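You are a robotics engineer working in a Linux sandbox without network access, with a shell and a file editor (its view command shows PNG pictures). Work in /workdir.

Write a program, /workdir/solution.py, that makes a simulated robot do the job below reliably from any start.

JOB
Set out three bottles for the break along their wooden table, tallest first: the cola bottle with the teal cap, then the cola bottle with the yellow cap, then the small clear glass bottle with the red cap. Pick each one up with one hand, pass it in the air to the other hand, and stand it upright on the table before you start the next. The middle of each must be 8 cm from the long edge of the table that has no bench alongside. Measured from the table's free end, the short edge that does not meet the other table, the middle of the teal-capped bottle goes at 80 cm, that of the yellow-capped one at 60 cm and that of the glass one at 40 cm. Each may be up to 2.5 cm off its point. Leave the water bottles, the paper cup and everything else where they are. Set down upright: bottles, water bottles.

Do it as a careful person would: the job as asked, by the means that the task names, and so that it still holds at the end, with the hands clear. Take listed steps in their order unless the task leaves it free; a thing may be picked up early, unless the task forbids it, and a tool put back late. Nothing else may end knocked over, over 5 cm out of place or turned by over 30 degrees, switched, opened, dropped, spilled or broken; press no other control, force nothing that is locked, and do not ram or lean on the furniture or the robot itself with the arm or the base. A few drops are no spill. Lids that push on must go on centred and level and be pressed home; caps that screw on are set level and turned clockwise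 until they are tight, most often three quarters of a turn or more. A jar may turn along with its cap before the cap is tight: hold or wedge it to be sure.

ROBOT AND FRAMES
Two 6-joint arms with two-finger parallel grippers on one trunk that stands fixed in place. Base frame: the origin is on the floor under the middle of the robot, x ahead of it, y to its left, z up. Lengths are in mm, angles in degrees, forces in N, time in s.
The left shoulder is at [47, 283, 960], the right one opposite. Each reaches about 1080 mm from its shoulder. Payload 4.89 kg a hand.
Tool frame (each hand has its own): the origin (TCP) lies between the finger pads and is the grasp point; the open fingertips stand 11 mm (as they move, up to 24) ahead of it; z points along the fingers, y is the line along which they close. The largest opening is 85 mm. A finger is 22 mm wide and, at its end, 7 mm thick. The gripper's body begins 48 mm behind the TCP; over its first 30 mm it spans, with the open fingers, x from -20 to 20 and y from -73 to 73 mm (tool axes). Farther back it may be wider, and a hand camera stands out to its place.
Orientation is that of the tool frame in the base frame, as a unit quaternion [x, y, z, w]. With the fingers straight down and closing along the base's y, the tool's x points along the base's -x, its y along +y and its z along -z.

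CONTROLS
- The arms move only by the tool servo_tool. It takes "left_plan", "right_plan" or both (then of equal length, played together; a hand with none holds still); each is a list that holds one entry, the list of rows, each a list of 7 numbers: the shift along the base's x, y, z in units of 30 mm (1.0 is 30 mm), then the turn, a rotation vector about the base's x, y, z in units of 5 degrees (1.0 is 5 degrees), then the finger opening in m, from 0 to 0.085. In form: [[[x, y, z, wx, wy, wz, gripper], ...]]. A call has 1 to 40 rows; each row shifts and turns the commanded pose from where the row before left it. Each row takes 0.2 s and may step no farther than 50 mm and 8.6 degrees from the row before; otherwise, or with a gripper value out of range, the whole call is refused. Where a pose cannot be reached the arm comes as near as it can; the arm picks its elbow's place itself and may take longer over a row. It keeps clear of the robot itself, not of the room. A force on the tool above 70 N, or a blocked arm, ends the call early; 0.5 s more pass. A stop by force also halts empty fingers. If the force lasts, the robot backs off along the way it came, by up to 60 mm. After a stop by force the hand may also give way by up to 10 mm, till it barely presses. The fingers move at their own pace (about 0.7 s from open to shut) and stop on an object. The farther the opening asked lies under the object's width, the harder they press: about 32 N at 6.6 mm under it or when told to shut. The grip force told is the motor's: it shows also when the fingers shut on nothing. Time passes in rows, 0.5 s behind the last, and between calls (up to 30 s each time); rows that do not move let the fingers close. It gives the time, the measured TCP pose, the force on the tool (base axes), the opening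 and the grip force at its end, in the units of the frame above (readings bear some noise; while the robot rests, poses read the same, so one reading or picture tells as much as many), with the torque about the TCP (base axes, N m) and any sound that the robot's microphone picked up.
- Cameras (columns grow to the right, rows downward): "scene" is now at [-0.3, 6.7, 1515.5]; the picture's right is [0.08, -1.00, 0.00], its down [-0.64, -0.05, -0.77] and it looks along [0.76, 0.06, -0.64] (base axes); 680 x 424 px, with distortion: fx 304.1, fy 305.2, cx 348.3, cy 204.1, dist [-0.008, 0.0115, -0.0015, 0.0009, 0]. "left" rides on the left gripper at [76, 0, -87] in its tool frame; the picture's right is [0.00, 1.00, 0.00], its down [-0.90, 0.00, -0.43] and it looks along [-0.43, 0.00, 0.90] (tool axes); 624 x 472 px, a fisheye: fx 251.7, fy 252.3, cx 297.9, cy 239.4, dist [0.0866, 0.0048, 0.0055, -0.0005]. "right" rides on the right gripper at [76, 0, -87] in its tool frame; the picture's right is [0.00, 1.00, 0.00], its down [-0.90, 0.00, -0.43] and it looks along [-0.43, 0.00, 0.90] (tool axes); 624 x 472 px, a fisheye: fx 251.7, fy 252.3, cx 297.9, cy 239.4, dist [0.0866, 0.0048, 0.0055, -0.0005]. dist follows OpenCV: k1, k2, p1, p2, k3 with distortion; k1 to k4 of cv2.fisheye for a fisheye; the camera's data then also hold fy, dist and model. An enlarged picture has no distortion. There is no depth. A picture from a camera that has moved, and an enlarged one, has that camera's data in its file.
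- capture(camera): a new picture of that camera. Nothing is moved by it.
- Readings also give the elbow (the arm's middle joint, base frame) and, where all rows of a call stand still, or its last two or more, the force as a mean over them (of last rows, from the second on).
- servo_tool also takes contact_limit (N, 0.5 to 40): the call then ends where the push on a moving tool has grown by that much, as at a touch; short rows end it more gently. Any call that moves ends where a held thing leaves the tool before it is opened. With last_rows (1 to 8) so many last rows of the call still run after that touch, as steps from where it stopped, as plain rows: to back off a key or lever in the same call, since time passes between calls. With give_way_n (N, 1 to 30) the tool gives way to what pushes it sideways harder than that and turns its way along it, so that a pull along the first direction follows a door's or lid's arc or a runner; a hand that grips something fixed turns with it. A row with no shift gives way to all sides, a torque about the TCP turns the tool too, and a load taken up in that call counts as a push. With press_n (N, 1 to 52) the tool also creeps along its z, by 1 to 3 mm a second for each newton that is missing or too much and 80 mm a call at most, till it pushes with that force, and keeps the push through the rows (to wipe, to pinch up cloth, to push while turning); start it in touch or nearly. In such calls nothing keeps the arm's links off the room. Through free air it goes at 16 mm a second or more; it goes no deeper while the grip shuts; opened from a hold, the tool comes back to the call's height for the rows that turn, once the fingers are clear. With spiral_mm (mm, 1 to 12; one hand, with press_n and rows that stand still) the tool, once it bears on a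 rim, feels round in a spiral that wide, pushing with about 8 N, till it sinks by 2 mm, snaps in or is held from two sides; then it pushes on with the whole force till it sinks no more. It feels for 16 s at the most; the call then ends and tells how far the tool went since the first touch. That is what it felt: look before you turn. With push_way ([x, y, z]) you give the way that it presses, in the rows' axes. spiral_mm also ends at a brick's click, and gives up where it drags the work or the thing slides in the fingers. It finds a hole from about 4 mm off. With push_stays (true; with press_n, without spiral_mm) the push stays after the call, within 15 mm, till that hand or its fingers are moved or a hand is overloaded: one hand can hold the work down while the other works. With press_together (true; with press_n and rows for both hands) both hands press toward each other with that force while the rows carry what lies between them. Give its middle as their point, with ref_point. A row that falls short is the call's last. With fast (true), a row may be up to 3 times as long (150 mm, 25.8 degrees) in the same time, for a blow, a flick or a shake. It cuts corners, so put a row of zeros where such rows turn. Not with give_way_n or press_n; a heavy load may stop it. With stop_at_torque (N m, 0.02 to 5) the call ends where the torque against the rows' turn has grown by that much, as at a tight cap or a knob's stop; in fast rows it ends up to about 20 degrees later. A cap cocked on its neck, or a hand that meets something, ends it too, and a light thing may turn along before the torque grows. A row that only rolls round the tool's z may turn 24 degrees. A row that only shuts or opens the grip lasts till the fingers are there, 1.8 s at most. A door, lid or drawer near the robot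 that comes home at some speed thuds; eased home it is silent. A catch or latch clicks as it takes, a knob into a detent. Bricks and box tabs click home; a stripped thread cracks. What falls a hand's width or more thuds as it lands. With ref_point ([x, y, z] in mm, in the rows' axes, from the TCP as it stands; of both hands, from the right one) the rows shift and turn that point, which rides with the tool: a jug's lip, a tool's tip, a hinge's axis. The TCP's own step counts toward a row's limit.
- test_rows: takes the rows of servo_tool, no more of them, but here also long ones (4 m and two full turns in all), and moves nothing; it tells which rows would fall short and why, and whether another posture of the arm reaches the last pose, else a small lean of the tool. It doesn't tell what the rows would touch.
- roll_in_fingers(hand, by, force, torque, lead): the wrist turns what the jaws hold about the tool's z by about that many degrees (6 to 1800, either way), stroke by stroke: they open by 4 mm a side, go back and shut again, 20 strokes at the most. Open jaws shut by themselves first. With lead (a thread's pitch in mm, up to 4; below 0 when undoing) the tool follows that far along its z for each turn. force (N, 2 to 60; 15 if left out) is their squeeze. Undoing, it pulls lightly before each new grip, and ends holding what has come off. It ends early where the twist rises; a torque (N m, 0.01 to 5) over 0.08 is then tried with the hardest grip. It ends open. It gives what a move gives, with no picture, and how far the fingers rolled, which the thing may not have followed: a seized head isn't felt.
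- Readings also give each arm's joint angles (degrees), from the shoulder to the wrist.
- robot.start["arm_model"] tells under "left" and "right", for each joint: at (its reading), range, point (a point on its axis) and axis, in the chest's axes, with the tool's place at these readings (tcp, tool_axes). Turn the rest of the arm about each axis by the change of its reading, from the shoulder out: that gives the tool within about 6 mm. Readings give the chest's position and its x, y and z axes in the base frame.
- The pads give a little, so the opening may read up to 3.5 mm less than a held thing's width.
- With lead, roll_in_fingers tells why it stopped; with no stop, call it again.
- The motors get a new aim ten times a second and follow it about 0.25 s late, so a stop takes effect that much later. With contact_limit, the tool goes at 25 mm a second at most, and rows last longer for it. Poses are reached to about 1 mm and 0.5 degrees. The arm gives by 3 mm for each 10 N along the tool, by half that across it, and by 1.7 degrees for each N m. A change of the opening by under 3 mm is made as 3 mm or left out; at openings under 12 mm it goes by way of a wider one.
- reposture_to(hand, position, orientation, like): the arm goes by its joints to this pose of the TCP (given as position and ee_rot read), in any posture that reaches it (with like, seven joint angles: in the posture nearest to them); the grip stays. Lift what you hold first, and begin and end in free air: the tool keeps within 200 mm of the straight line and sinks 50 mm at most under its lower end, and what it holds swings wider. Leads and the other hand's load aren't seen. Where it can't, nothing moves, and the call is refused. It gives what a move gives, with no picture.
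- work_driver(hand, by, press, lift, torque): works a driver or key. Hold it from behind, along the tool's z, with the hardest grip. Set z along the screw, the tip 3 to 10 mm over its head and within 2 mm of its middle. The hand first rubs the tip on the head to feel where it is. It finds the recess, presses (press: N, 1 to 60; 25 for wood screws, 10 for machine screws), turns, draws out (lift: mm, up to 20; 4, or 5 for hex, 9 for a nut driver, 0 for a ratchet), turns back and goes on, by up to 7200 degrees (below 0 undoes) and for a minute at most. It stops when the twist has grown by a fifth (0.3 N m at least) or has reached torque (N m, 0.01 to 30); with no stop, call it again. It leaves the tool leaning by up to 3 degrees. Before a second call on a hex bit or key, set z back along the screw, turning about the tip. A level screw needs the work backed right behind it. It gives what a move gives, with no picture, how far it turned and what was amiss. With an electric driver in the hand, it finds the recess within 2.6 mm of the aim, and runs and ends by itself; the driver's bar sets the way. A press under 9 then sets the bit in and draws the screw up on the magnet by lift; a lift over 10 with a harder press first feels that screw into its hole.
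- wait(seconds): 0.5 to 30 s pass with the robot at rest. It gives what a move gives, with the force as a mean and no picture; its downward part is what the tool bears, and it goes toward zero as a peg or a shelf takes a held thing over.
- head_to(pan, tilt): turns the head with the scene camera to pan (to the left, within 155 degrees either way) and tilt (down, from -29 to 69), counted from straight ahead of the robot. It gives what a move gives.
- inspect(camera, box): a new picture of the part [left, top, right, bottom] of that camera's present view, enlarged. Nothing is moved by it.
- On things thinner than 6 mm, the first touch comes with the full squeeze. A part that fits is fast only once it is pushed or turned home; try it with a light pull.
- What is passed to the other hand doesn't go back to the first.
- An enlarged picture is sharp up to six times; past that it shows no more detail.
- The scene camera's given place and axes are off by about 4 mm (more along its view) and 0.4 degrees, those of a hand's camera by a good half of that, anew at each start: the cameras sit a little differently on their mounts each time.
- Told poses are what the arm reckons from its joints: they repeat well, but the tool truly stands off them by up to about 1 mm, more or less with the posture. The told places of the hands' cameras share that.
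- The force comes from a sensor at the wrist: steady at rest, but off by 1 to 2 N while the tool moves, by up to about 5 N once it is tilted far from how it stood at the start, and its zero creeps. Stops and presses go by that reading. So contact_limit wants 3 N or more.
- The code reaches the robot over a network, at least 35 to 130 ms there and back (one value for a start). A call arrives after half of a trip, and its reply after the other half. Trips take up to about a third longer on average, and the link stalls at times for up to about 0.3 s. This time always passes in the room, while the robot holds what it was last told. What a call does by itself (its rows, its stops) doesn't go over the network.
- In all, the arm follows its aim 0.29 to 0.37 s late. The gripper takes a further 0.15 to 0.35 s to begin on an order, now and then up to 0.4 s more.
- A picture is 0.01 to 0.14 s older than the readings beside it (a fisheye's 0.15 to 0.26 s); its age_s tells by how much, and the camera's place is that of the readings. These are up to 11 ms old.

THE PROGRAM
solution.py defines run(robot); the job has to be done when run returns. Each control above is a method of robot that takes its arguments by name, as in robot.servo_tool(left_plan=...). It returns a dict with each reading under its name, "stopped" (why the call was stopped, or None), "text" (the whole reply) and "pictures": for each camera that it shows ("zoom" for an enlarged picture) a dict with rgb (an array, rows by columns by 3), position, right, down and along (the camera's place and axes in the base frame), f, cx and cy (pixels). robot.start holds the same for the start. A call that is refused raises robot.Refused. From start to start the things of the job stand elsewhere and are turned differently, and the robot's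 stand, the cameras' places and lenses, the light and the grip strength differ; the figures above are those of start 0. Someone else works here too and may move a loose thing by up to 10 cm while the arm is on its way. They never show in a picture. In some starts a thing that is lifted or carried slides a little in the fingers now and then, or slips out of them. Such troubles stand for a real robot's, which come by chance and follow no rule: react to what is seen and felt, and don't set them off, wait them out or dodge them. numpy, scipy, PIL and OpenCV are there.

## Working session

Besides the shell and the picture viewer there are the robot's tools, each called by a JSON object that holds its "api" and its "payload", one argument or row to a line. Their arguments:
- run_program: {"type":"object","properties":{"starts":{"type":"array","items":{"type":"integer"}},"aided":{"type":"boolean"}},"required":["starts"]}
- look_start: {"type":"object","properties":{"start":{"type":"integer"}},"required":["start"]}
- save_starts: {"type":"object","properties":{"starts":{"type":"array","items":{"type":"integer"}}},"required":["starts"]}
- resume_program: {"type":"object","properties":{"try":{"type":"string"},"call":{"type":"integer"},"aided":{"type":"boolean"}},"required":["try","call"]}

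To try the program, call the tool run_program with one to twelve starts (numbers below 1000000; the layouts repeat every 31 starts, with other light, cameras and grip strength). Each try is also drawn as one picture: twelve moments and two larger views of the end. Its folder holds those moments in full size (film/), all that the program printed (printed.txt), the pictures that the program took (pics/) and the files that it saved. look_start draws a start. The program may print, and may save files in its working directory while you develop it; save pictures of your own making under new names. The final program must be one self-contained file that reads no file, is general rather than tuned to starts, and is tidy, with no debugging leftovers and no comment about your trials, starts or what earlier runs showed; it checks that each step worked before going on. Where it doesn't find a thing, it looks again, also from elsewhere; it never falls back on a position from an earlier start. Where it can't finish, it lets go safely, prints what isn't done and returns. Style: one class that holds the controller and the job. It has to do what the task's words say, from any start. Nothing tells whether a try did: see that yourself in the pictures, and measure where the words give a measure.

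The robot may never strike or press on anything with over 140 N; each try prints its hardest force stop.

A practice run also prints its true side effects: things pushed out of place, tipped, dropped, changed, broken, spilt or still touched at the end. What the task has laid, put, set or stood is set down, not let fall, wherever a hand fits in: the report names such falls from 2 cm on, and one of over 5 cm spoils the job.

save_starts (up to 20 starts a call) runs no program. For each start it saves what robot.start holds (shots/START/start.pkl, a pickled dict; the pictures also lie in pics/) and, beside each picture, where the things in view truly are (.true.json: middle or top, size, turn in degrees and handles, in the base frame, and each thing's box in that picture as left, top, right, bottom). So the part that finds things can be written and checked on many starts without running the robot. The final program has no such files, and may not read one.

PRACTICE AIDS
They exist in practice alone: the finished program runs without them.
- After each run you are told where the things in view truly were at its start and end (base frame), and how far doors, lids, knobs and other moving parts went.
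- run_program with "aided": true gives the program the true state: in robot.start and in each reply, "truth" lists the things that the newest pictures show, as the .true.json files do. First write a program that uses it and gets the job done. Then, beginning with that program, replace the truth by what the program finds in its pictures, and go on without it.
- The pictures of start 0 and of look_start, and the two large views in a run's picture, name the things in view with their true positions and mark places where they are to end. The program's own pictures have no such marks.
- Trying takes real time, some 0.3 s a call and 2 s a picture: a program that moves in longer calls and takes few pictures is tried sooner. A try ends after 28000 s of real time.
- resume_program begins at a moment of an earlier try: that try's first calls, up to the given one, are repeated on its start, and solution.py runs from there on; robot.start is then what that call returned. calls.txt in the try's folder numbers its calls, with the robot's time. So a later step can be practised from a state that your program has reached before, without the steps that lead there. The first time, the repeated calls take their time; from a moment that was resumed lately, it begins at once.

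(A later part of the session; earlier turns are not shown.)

{"api": "run_program", "payload": {
  "starts": [0],
  "aided": true
}}

```text
start 0: the program ran to its end; ended at 14 s after 20 calls; force stops 0; side effects: none; picture: runs/004_start0/film.png
truly, at the start (base frame, mm): soda bottle middle [887.0, -44.0, 876.0], turned 65.0 degrees; far break table top [980.0, -530.0, 760.0], turned 0.0 degrees; soda bottle middle [1049.0, 34.0, 862.0], turned -28.0 degrees; soda water bottle middle [948.0, 308.0, 842.0], turned 59.0 degrees; lid middle [887.0, -44.0, 988.0], turned 66.0 degrees
truly, at the end (base frame, mm): soda bottle middle [887.0, -44.0, 876.0], turned 65.0 degrees; far break table top [980.0, -530.0, 760.0], turned 0.0 degrees; soda bottle middle [1049.0, 34.0, 862.0], turned -28.0 degrees; soda water bottle middle [948.0, 308.0, 842.0], turned 59.0 degrees; lid middle [887.0, -44.0, 988.0], turned 66.0 degrees
e tool's z of: [160.0, -180.0]
right joints allow a turn about the tool's z of: [190.0, -150.0]
chest position: [0.2, -0.0, 960.2]
chest axes: [[1.0, 0.0001, -0.0002], [-0.0001, 1.0, 0.0], [0.0002, 0.0, 1.0]]
head pan, tilt: [8.0, 34.9] []
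{'position': array([648. , 339.3, 979.4]), 'right': array([0.0806, 0.9967, 0.0042]), 'down': array([ 0.0801, -0.0106,  0.9967]), 'along': array([ 0.9935, -0.08  , -0.0807]), 'f': 723.5, 'cx': 304.8, 'cy': 309.8, 'age_s': 0.173, 'rgb': (624, 624, 3)}
clock: 11.2
left_position: [623.4, 160.2, 1000.1]
left_ee_rot: [0.442, 0.581, -0.44, 0.522]
left_contact_force: [1.0, 0.9, 0.3]
left_torque: [-0.04, 0.02, -0.18]
left_width: 85.2
left_grasp_force: 0.0
left_joint angles: [-12.5, 25.7, 0.0, 122.1, 150.6, 3.8, -84.2]
left_elbow: [241.1, 453.1, 1343.1]
left hand out of reach, approached as far as the arm can: row 11 (row 11: the arm can't take that pose from this posture; short by 17.0 mm and 6.0 degrees)
right_position: [602.9, -123.3, 991.3]
right_ee_rot: [-0.032, 0.998, 0.024, 0.05]
right_contact_force: [0.1, -0.4, 0.2]
right_torque: [0.05, 0.03, 0.0]
right_width: 85.2
right_grasp_force: 0.1
right_joint angles: [15.6, 15.6, 0.0, 96.6, 118.4, 88.6, 11.9]
right_elbow: [167.9, -381.9, 1369.1]
left joints allow a turn about the tool's z of: [90.0, -270.0]
right joints allow a turn about the tool's z of: [160.0, -180.0]
chest position: [-0.0, -0.0, 960.2]
chest axes: [[1.0, 0.0, 0.0], [0.0, 1.0, 0.0], [0.0, 0.0, 1.0]]
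head pan, tilt: [8.0, 34.9] []
clock: 13.6
left_position: [616.0, 148.2, 1033.1]
left_ee_rot: [0.579, 0.421, -0.307, 0.627]
left_contact_force: [1.4, 0.6, 0.4]
left_torque: [-0.03, -0.01, -0.27]
left_width: 85.2
left_grasp_force: 0.1
left_joint angles: [-11.4, 17.8, 0.0, 112.5, 83.6, 2.0, -164.5]
left_elbow: [187.8, 439.0, 1365.0]
left hand out of reach, approached as far as the arm can: row 5 (row 5: joint 6 at its end (1 is at the shoulder); short by 9.0 mm and 8.0 degrees)
right_position: [585.3, -125.8, 1037.3]
right_ee_rot: [-0.196, 0.925, 0.159, 0.284]
right_contact_force: [0.1, -1.4, 0.7]
right_torque: [0.1, 0.01, 0.09]
right_width: 85.2
right_grasp_force: 0.1
right_joint angles: [8.3, 3.2, 0.0, 119.4, 155.9, 70.5, -9.7]
right_elbow: [82.1, -410.0, 1383.8]
left joints allow a turn about the tool's z of: [20.0, -360.0]
right joints allow a turn about the tool's z of: [180.0, -160.0]
chest position: [-0.0, -0.0, 960.2]
chest axes: [[1.0, 0.0, 0.0], [0.0, 1.0, 0.0], [0.0, 0.0, 1.0]]
head pan, tilt: [8.0, 34.9] []
```

```bash
cd /workdir/runs/004_start0; ls . pics film; cat calls.txt | cut -c1-200; grep -v -E "chest|elbow|torque|grasp_force|width|contact" printed.txt | cut -c1-600 | head -50
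```

```text
.:
calls.txt
film
film.png
pics
printed.txt
solution.py

film:
00_0s.png
01_0s.png
02_4s.png
03_4s.png
04_8s.png
05_8s.png
06_11s.png
07_11s.png
08_14s.png
09_14s.png
10_14s.png
11_14s.png

pics:
000_left.json
000_left.png
000_right.json
000_right.png
000_scene.json
000_scene.png
003_scene.json
003_scene.png
004_zoom.json
004_zoom.png
005_zoom.json
005_zoom.png
006_zoom.json
006_zoom.png
010_scene.json
010_scene.png
011_left.json
011_left.png
012_right.json
012_right.png
013_zoom.json
013_zoom.png
015_scene.json
015_scene.png
016_right.json
016_right.png
018_scene.json
018_scene.png
019_right.json
019_right.png
020_zoom.json
020_zoom.png
1 2.5 s servo_tool
2 3.6 s head_to
3 3.7 s capture
4 3.8 s inspect
5 3.8 s inspect
6 3.9 s inspect
7 3.9 s test_rows
8 4.0 s test_rows
9 7.7 s servo_tool
10 7.8 s capture
11 7.8 s capture
12 7.9 s capture
13 7.9 s inspect
14 11.2 s servo_tool
15 11.2 s capture
16 11.3 s capture
17 13.6 s servo_tool
18 13.7 s capture
19 13.7 s capture
20 13.8 s inspect
clock: 2.5
left_position: [499.9, 560.0, 1099.6]
left_ee_rot: [0.0, 1.0, -0.002, 0.001]
left_joint angles: [-34.6, -6.5, 0.0, 102.4, 95.9, 89.8, -34.6]
right_position: [500.0, -559.2, 1100.0]
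right_ee_rot: [0.0, 1.0, 0.001, 0.001]
right_joint angles: [-34.5, -6.6, 0.0, 102.4, 95.9, 89.8, -34.5]
left joints allow a turn about the tool's z of: [140.0, -210.0]
right joints allow a turn about the tool's z of: [210.0, -140.0]
head pan, tilt: [4.5, 40.0] []
dict_keys(['stopped', 'text', 'taken', 'truth', 'pictures'])
{'name': 'soda bottle', 'centre': [887.0, -44.0, 876.0], 'size': [66.0, 66.0, 233.0], 'yaw': 65.0, 'tilt': 0, 'foot_top_z': [760.0, 993.0]}
{'position': array([   2.3,   12.4, 1523.2]), 'right': array([ 0.139 , -0.9903,  0.    ]), 'down': array([-0.567 , -0.0796, -0.8199]), 'along': array([ 0.8119,  0.114 , -0.5725]), 'f': 1791.3, 'cx': 47.2, 'cy': 158.9, 'age_s': 0.017, 'rgb': (423, 680, 3)}
{'name': 'far break table', 'top': [980.0, -530.0, 760.0], 'size': [470.0, 2160.0], 'yaw': 0.0}
{'name': 'soda bottle', 'centre': [1049.0, 34.0, 862.0], 'size': [58.0, 58.0, 205.0], 'yaw': -28.0, 'tilt': 0, 'foot_top_z': [760.0, 965.0]}
{'position': array([   2.3,   12.4, 1523.2]), 'right': array([ 0.139 , -0.9903,  0.    ]), 'down': array([-0.567 , -0.0796, -0.8199]), 'along': array([ 0.8119,  0.114 , -0.5725]), 'f': 1793.4, 'cx': 164.7, 'cy': 294.2, 'age_s': 0.043, 'rgb': (423, 680, 3)}
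{'name': 'soda water bottle', 'centre': [948.0, 308.0, 842.0], 'size': [54.0, 54.0, 165.0], 'yaw': 59.0, 'tilt': 0, 'foot_top_z': [760.0, 925.0]}
{'position': array([   2.3,   12.4, 1523.2]), 'right': array([ 0.139 , -0.9903,  0.    ]), 'down': array([-0.567 , -0.0796, -0.8199]), 'along': array([ 0.8119,  0.114 , -0.5725]), 'f': 1793.4, 'cx': 584.2, 'cy': 217.8, 'age_s': 0.027, 'rgb': (423, 680, 3)}
5.90 times; it has an f, cx and cy of its own
{'stopped': None, 'text': 'every row is in reach', 'every row is in reach': '', 'truth': [{'name': 'soda bottle', 'centre': [887.0, -44.0, 876.0], 'size': [66.0, 66.0, 233.0], 'yaw': 65.0, 'tilt': 0, 'foot_top_z': [760.0, 993.0]}, {'name': 'far break table', 'top': [980.0, -530.0, 760.0], 'size': [470.0, 2160.0], 'yaw': 0.0}, {'name': 'soda bottle', 'centre': [1049.0, 34.0, 862.0], 'size': [58.0, 58.0, 205.0], 'yaw': -28.0, 'tilt': 0, 'foot_top_z': [760.0, 965.0]}, {'name': 'soda water bottle', 'centre': [948.0, 308.0, 842.0], 'size': [54.0, 54.0, 165.0], 'yaw': 59.0, 'tilt': 0, 'foot_top_z': 
{'stopped': None, 'text': 'left hand would fall short: row 19, 20, 21, 22 (row 19: joint 3 at its end (1 is at the shoulder); short by 22.0 mm and 2.0 degrees; no clear posture reaches the last pose from here)', 'left hand would fall short': 'row 19, 20, 21, 22 (row 19: joint 3 at its end (1 is at the shoulder); short by 22.0 mm and 2.0 degrees; no clear posture reaches the last pose from here)', 'truth': [{'name': 'soda bottle', 'centre': [887.0, -44.0, 876.0], 'size': [66.0, 66.0, 233.0], 'yaw': 65.0, 'tilt': 0, 'foot_top_z': [760.0, 993.0]}, {'name': 'far break table', 'top': [980.0, -530.0
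clock: 7.7
left_position: [760.2, 330.1, 1000.7]
left_ee_rot: [0.036, 0.867, -0.019, 0.497]
left_joint angles: [-7.1, 25.5, 0.0, 115.9, 200.7, 79.9, -6.1]
right_position: [639.3, -51.9, 900.0]
right_ee_rot: [-0.344, 0.746, 0.24, 0.518]
right_joint angles: [7.9, 43.4, 0.0, 119.0, 226.0, 51.4, -17.2]
left joints allow a turn about the tool's z of: [160.0, -180.0]
right joints allow a turn about the tool's z of: [190.0, -150.0]
head pan, tilt: [8.0, 34.9] []
{'position': array([648. , 339.3, 979.4]), 'right': array([0.0806, 0.9967, 0.0042]), 'down': array([ 0.0801, -0.0106,  0.9967]), 'along': array([ 0.9935, -0.08  , -0.0807]), 'f': 723.5, 'cx': 304.8, 'cy': 309.8, 'age_s': 0.173, 'rgb': (624, 624, 3)}
clock: 11.2
left_position: [623.4, 160.2, 1000.1]
left_ee_rot: [0.442, 0.581, -0.44, 0.522]
left_joint angles: [-12.5, 25.7, 0.0, 122.1, 150.6, 3.8, -84.2]
left hand out of reach, approached as far as the arm can: row 11 (row 11: the arm can't take that pose from this posture; short by 17.0 mm and 6.0 degrees)
right_position: [602.9, -123.3, 991.3]
right_ee_rot: [-0.032, 0.998, 0.024, 0.05]
right_joint angles: [15.6, 15.6, 0.0, 96.6, 118.4, 88.6, 11.9]
left joints allow a turn about the tool's z of: [90.0, -270.0]
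right joints allow a turn about the tool's z of: [160.0, -180.0]
head pan, tilt: [8.0, 34.9] []
clock: 13.6
left_position: [616.0, 148.2, 1033.1]
left_ee_rot: [0.579, 0.421, -0.307, 0.627]
left_joint angles: [-11.4, 17.8, 0.0, 112.5, 83.6, 2.0, -164.5]
left hand out of reach, approached as far as the arm can: row 5 (row 5: joint 6 at its end (1 is at the shoulder); short by 9.0 mm and 8.0 degrees)
right_position: [585.3, -125.8, 1037.3]
right_ee_rot: [-0.196, 0.925, 0.159, 0.284]
```

```bash
cd /workdir; cat > mont.py <<'E'
import sys, cv2, numpy as np
def mont(files,out,cols=2,scale=1.0):
    ims=[cv2.imread(f) if isinstance(f,str) else f for f in files]
    h=max(i.shape[0] for i in ims); w=max(i.shape[1] for i in ims)
    rows=(len(ims)+cols-1)//cols
    M=np.zeros((rows*h,cols*w,3),np.uint8)
    for k,i in enumerate(ims):
        M[k//cols*h:k//cols*h+i.shape[0],k%cols*w:k%cols*w+i.shape[1]]=i
    if scale!=1: M=cv2.resize(M,None,fx=scale,fy=scale,interpolation=cv2.INTER_AREA)
    cv2.imwrite(out,M)
if __name__=='__main__':
    mont(sys.argv[3:],'pics/v.png',int(sys.argv[1]),float(sys.argv[2]))
E
P=runs/004_start0/pics; python3 mont.py 2 1 $P/003_scene.png $P/004_zoom.png $P/005_zoom.png $P/006_zoom.png; cp pics/v.png pics/v1.png;  python3 mont.py 2 1 $P/010_scene.png $P/011_left.png $P/012_right.png $P/016_right.png $P/019_right.png $P/020_zoom.png
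```

```text
(no output)
```

View /workdir/pics/v1.png

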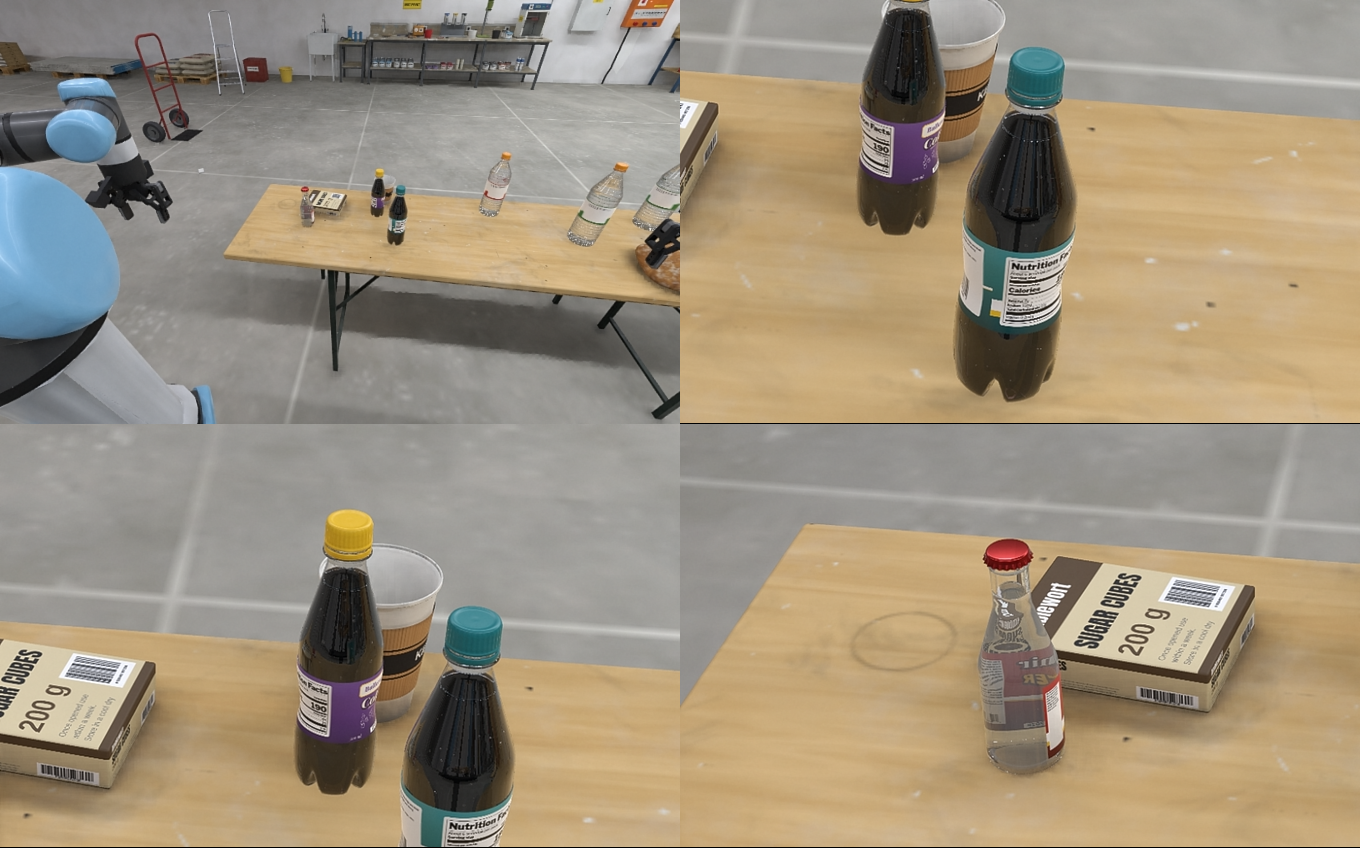

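View /workdir/pics/v.png

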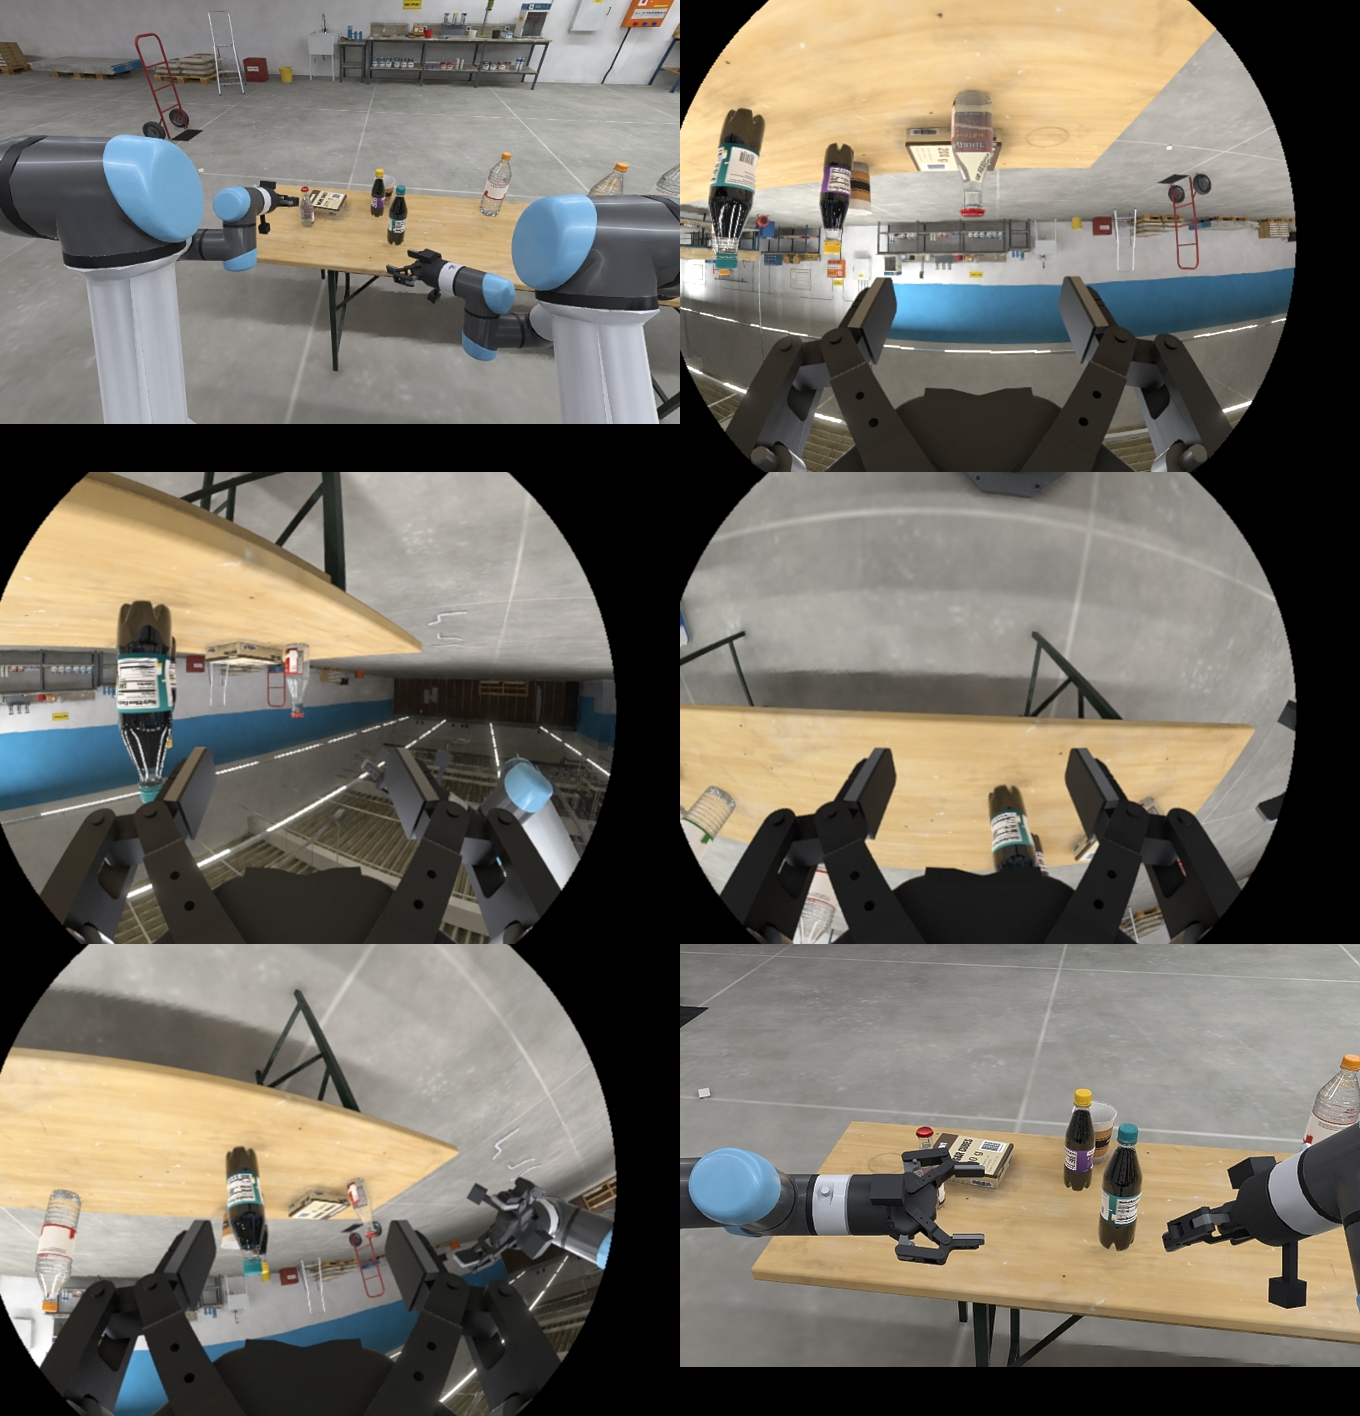

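```bash
cd /workdir; cat > geo.py <<'E'
import numpy as np, cv2, json
def load(path):
    p=json.load(open(path.replace('.png','.json')))
    for k in ('position','right','down','along'): p[k]=np.array(p[k],float)
    p['rgb']=cv2.imread(path)[:,:,::-1].copy()
    return p
def project(pic,P):
    d=np.asarray(P,float)-pic['position']
    x,y,z=d@pic['right'],d@pic['down'],d@pic['along']
    m=pic.get('model')
    if m=='fisheye':
        r=np.hypot(x,y)+1e-9; t=np.arctan2(r,z); k=pic['dist']
        s=t*(1+k[0]*t**2+k[1]*t**4+k[2]*t**6+k[3]*t**8)/r; a,b=x*s,y*s
    else:
        a,b=x/z,y/z
        if m:
            k1,k2,p1,p2,k3=pic['dist']; r2=a*a+b*b; s=1+k1*r2+k2*r2**2+k3*r2**3
            a,b=a*s+2*p1*a*b+p2*(r2+2*a*a), b*s+p1*(r2+2*b*b)+2*p2*a*b
    return np.stack([pic['cx']+pic['f']*a,pic['cy']+pic.get('fy',pic['f'])*b],-1)
def rectify(pic,origin,ua,va,ur,vr,scale=3):
    u=np.arange(ur[0],ur[1],1/scale); v=np.arange(vr[1],vr[0],-1/scale)
    U,V=np.meshgrid(u,v)
    P=np.array(origin)+U[...,None]*np.array(ua)+V[...,None]*np.array(va)
    q=project(pic,P).astype(np.float32)
    return cv2.remap(pic['rgb'],q[...,0],q[...,1],cv2.INTER_CUBIC)
E
cat > solution.py <<'E'
import numpy as np, cv2, pickle
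from scipy.spatial.transform import Rotation as Rot
def toolR(yaw,pitch,roll=0):
    return (Rot.from_euler('z',yaw,degrees=True)*Rot.from_euler('y',pitch-90,degrees=True)*Rot.from_quat([0,1,0,0])*Rot.from_euler('z',roll,degrees=True))
def run(robot):
    st={'r':robot.start}
    def move(g,test=False):
        r=st['r']; n=1; D={}
        for h,(p,R,w) in g.items():
            dp=np.array(p)-r[h+'_position']; dr=(R*Rot.from_quat(r[h+'_ee_rot']).inv()).as_rotvec(degrees=True)
            D[h]=(dp,dr,w); n=max(n,int(np.ceil(np.linalg.norm(dp)/40)),int(np.ceil(np.linalg.norm(dr)/8)))
        kw={h+'_plan':[[list(dp/n/30)+list(dr/n/5)+[w]]*n] for h,(dp,dr,w) in D.items()}
        st['r']=r=robot.servo_tool(**kw)
        print({k:v for k,v in r.items() if 'position' in k or 'rot' in k or 'reach' in k})
    move({'left':((560,560,1100),toolR(0,30),.085),'right':((560,-400,1000),toolR(0,30),.085)})
    move({'right':((680,-150,910),toolR(28,25),.085)})
    robot.inspect(camera='right',box=[180,110,420,350])
    move({'right':((620,-400,1000),toolR(0,25),.085)})
    move({'left':((850,120,1000),toolR(-25,25),.085)})
    move({'left':((850,120,930),toolR(-25,25),.085)})
    robot.inspect(camera='left',box=[190,130,410,350])
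    move({'left':((770,330,900),toolR(-8,25),.085)})
    robot.inspect(camera='left',box=[190,130,410,350])
    move({'left':((640,0,1100),toolR(-60,25),.085),'right':((640,-230,1130),toolR(30,25),.085)})
    robot.inspect(camera='right',box=[350,100,620,370])
    robot.head_to(pan=5,tilt=35)
    robot.inspect(camera='scene',box=[200,100,420,260])
    move({'right':((560,-500,1100),toolR(0,25),.085)})
    move({'left':((640,0,1100),toolR(-60,25,60),.085)})
    robot.inspect(camera='scene',box=[200,100,420,260])
E
```

```text
(no output)
```

{"api": "run_program", "payload": {
  "starts": [0],
  "aided": true
}}

```text
start 0: the program ran to its end; ended at 23 s after 16 calls; force stops 0; side effects: none; picture: runs/005_start0/film.png
truly, at the start (base frame, mm): soda bottle middle [887.0, -44.0, 876.0], turned 65.0 degrees; far break table top [980.0, -530.0, 760.0], turned 0.0 degrees; soda bottle middle [1049.0, 34.0, 862.0], turned -28.0 degrees; soda water bottle middle [948.0, 308.0, 842.0], turned 59.0 degrees; lid middle [887.0, -44.0, 988.0], turned 66.0 degrees
truly, at the end (base frame, mm): soda bottle middle [887.0, -44.0, 876.0], turned 65.0 degrees; far break table top [980.0, -530.0, 760.0], turned 0.0 degrees; soda bottle middle [1049.0, 34.0, 862.0], turned -28.0 degrees; soda water bottle middle [948.0, 308.0, 842.0], turned 59.0 degrees; lid middle [887.0, -44.0, 988.0], turned 66.0 degrees; lid middle [1049.0, 34.0, 960.0], turned -28.0 degrees
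{'left_position': [559.4, 559.4, 1099.6], 'left_ee_rot': [0.002, 0.866, 0.001, 0.499], 'right_position': [560.5, -399.2, 1000.6], 'right_ee_rot': [0.0, 0.867, 0.0, 0.498], 'chest position': [0.1, 0.1, 960.2]}
{'left_position': [559.4, 559.6, 1099.7], 'left_ee_rot': [0.001, 0.866, 0.001, 0.5], 'right_position': [679.0, -150.5, 909.6], 'right_ee_rot': [-0.202, 0.818, 0.131, 0.523], 'chest position': [0.1, -0.0, 960.2]}
{'left_position': [559.4, 559.2, 1099.7], 'left_ee_rot': [0.002, 0.866, 0.0, 0.5], 'right_position': [621.0, -400.2, 1000.4], 'right_ee_rot': [-0.003, 0.844, 0.002, 0.536], 'chest position': [-0.0, -0.1, 960.2]}
{'left_position': [850.8, 119.9, 999.6], 'left_ee_rot': [0.179, 0.824, -0.118, 0.525], 'right_position': [621.1, -400.0, 1000.5], 'right_ee_rot': [-0.003, 0.844, 0.0, 0.536], 'chest position': [-0.0, -0.0, 960.2]}
{'left_position': [850.0, 119.7, 931.3], 'left_ee_rot': [0.182, 0.824, -0.115, 0.525], 'right_position': [621.2, -399.9, 1000.4], 'right_ee_rot': [-0.003, 0.844, 0.0, 0.536], 'chest position': [0.1, -0.0, 960.2]}
{'left_position': [770.0, 331.0, 899.8], 'left_ee_rot': [0.061, 0.84, -0.04, 0.538], 'right_position': [621.2, -399.7, 1000.4], 'right_ee_rot': [-0.003, 0.844, 0.0, 0.536], 'chest position': [-0.0, 0.1, 960.2]}
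{'left_position': [640.0, -0.5, 1099.9], 'left_ee_rot': [0.421, 0.732, -0.264, 0.466], 'right_position': [639.1, -231.2, 1129.3], 'right_ee_rot': [-0.219, 0.815, 0.138, 0.518], 'chest position': [-0.0, -0.0, 960.2]}
{'left_position': [640.2, -0.4, 1099.7], 'left_ee_rot': [0.421, 0.732, -0.265, 0.465], 'right_position': [559.6, -499.2, 1099.9], 'right_ee_rot': [0.001, 0.841, -0.001, 0.541], 'chest position': [-0.0, -0.0, 960.2]}
{'left_position': [640.3, -0.0, 1099.8], 'left_ee_rot': [0.73, 0.422, 0.0, 0.537], 'right_position': [559.6, -499.4, 1099.8], 'right_ee_rot': [0.001, 0.842, -0.001, 0.54], 'chest position': [-0.0, -0.0, 960.2]}
```

```bash
cd /workdir; ls runs/005_start0/pics; cat > prof.py <<'E'
from geo import *
from mont import mont
import glob
fs=sorted(glob.glob('runs/005_start0/pics/*zoom.png'))
out=[]
for f,c in zip(fs,[(887,-44),(1049,34),(948,308)]):
    p=load(f); d=np.array(c)-p['position'][:2]; d/=np.linalg.norm(d)
    im=rectify(p,(c[0],c[1],760),(d[1],-d[0],0),(0,0,1),(-60,60),(-15,250),3)[:,:,::-1].copy()
    for h in range(0,250,10):
        y=int((250-h)*3); cv2.line(im,(0,y),(25 if h%20 else 45,y),(0,0,255),1)
        if h%20==0: cv2.putText(im,str(h),(0,y-2),0,.45,(0,0,255))
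    for u in range(-40,41,10):
        for h in range(0,250,10): cv2.circle(im,(int((u+60)*3),int((250-h)*3)),1,(0,255,0),-1)
    out.append(im)
mont(out,'pics/v1.png',3)
mont(fs[3:],'pics/v.png',2)
E
python3 prof.py
```

```text
000_left.json
000_left.png
000_right.json
000_right.png
000_scene.json
000_scene.png
003_zoom.json
003_zoom.png
009_zoom.json
009_zoom.png
011_zoom.json
011_zoom.png
014_zoom.json
014_zoom.png
016_zoom.json
016_zoom.png
020_zoom.json
020_zoom.png
```

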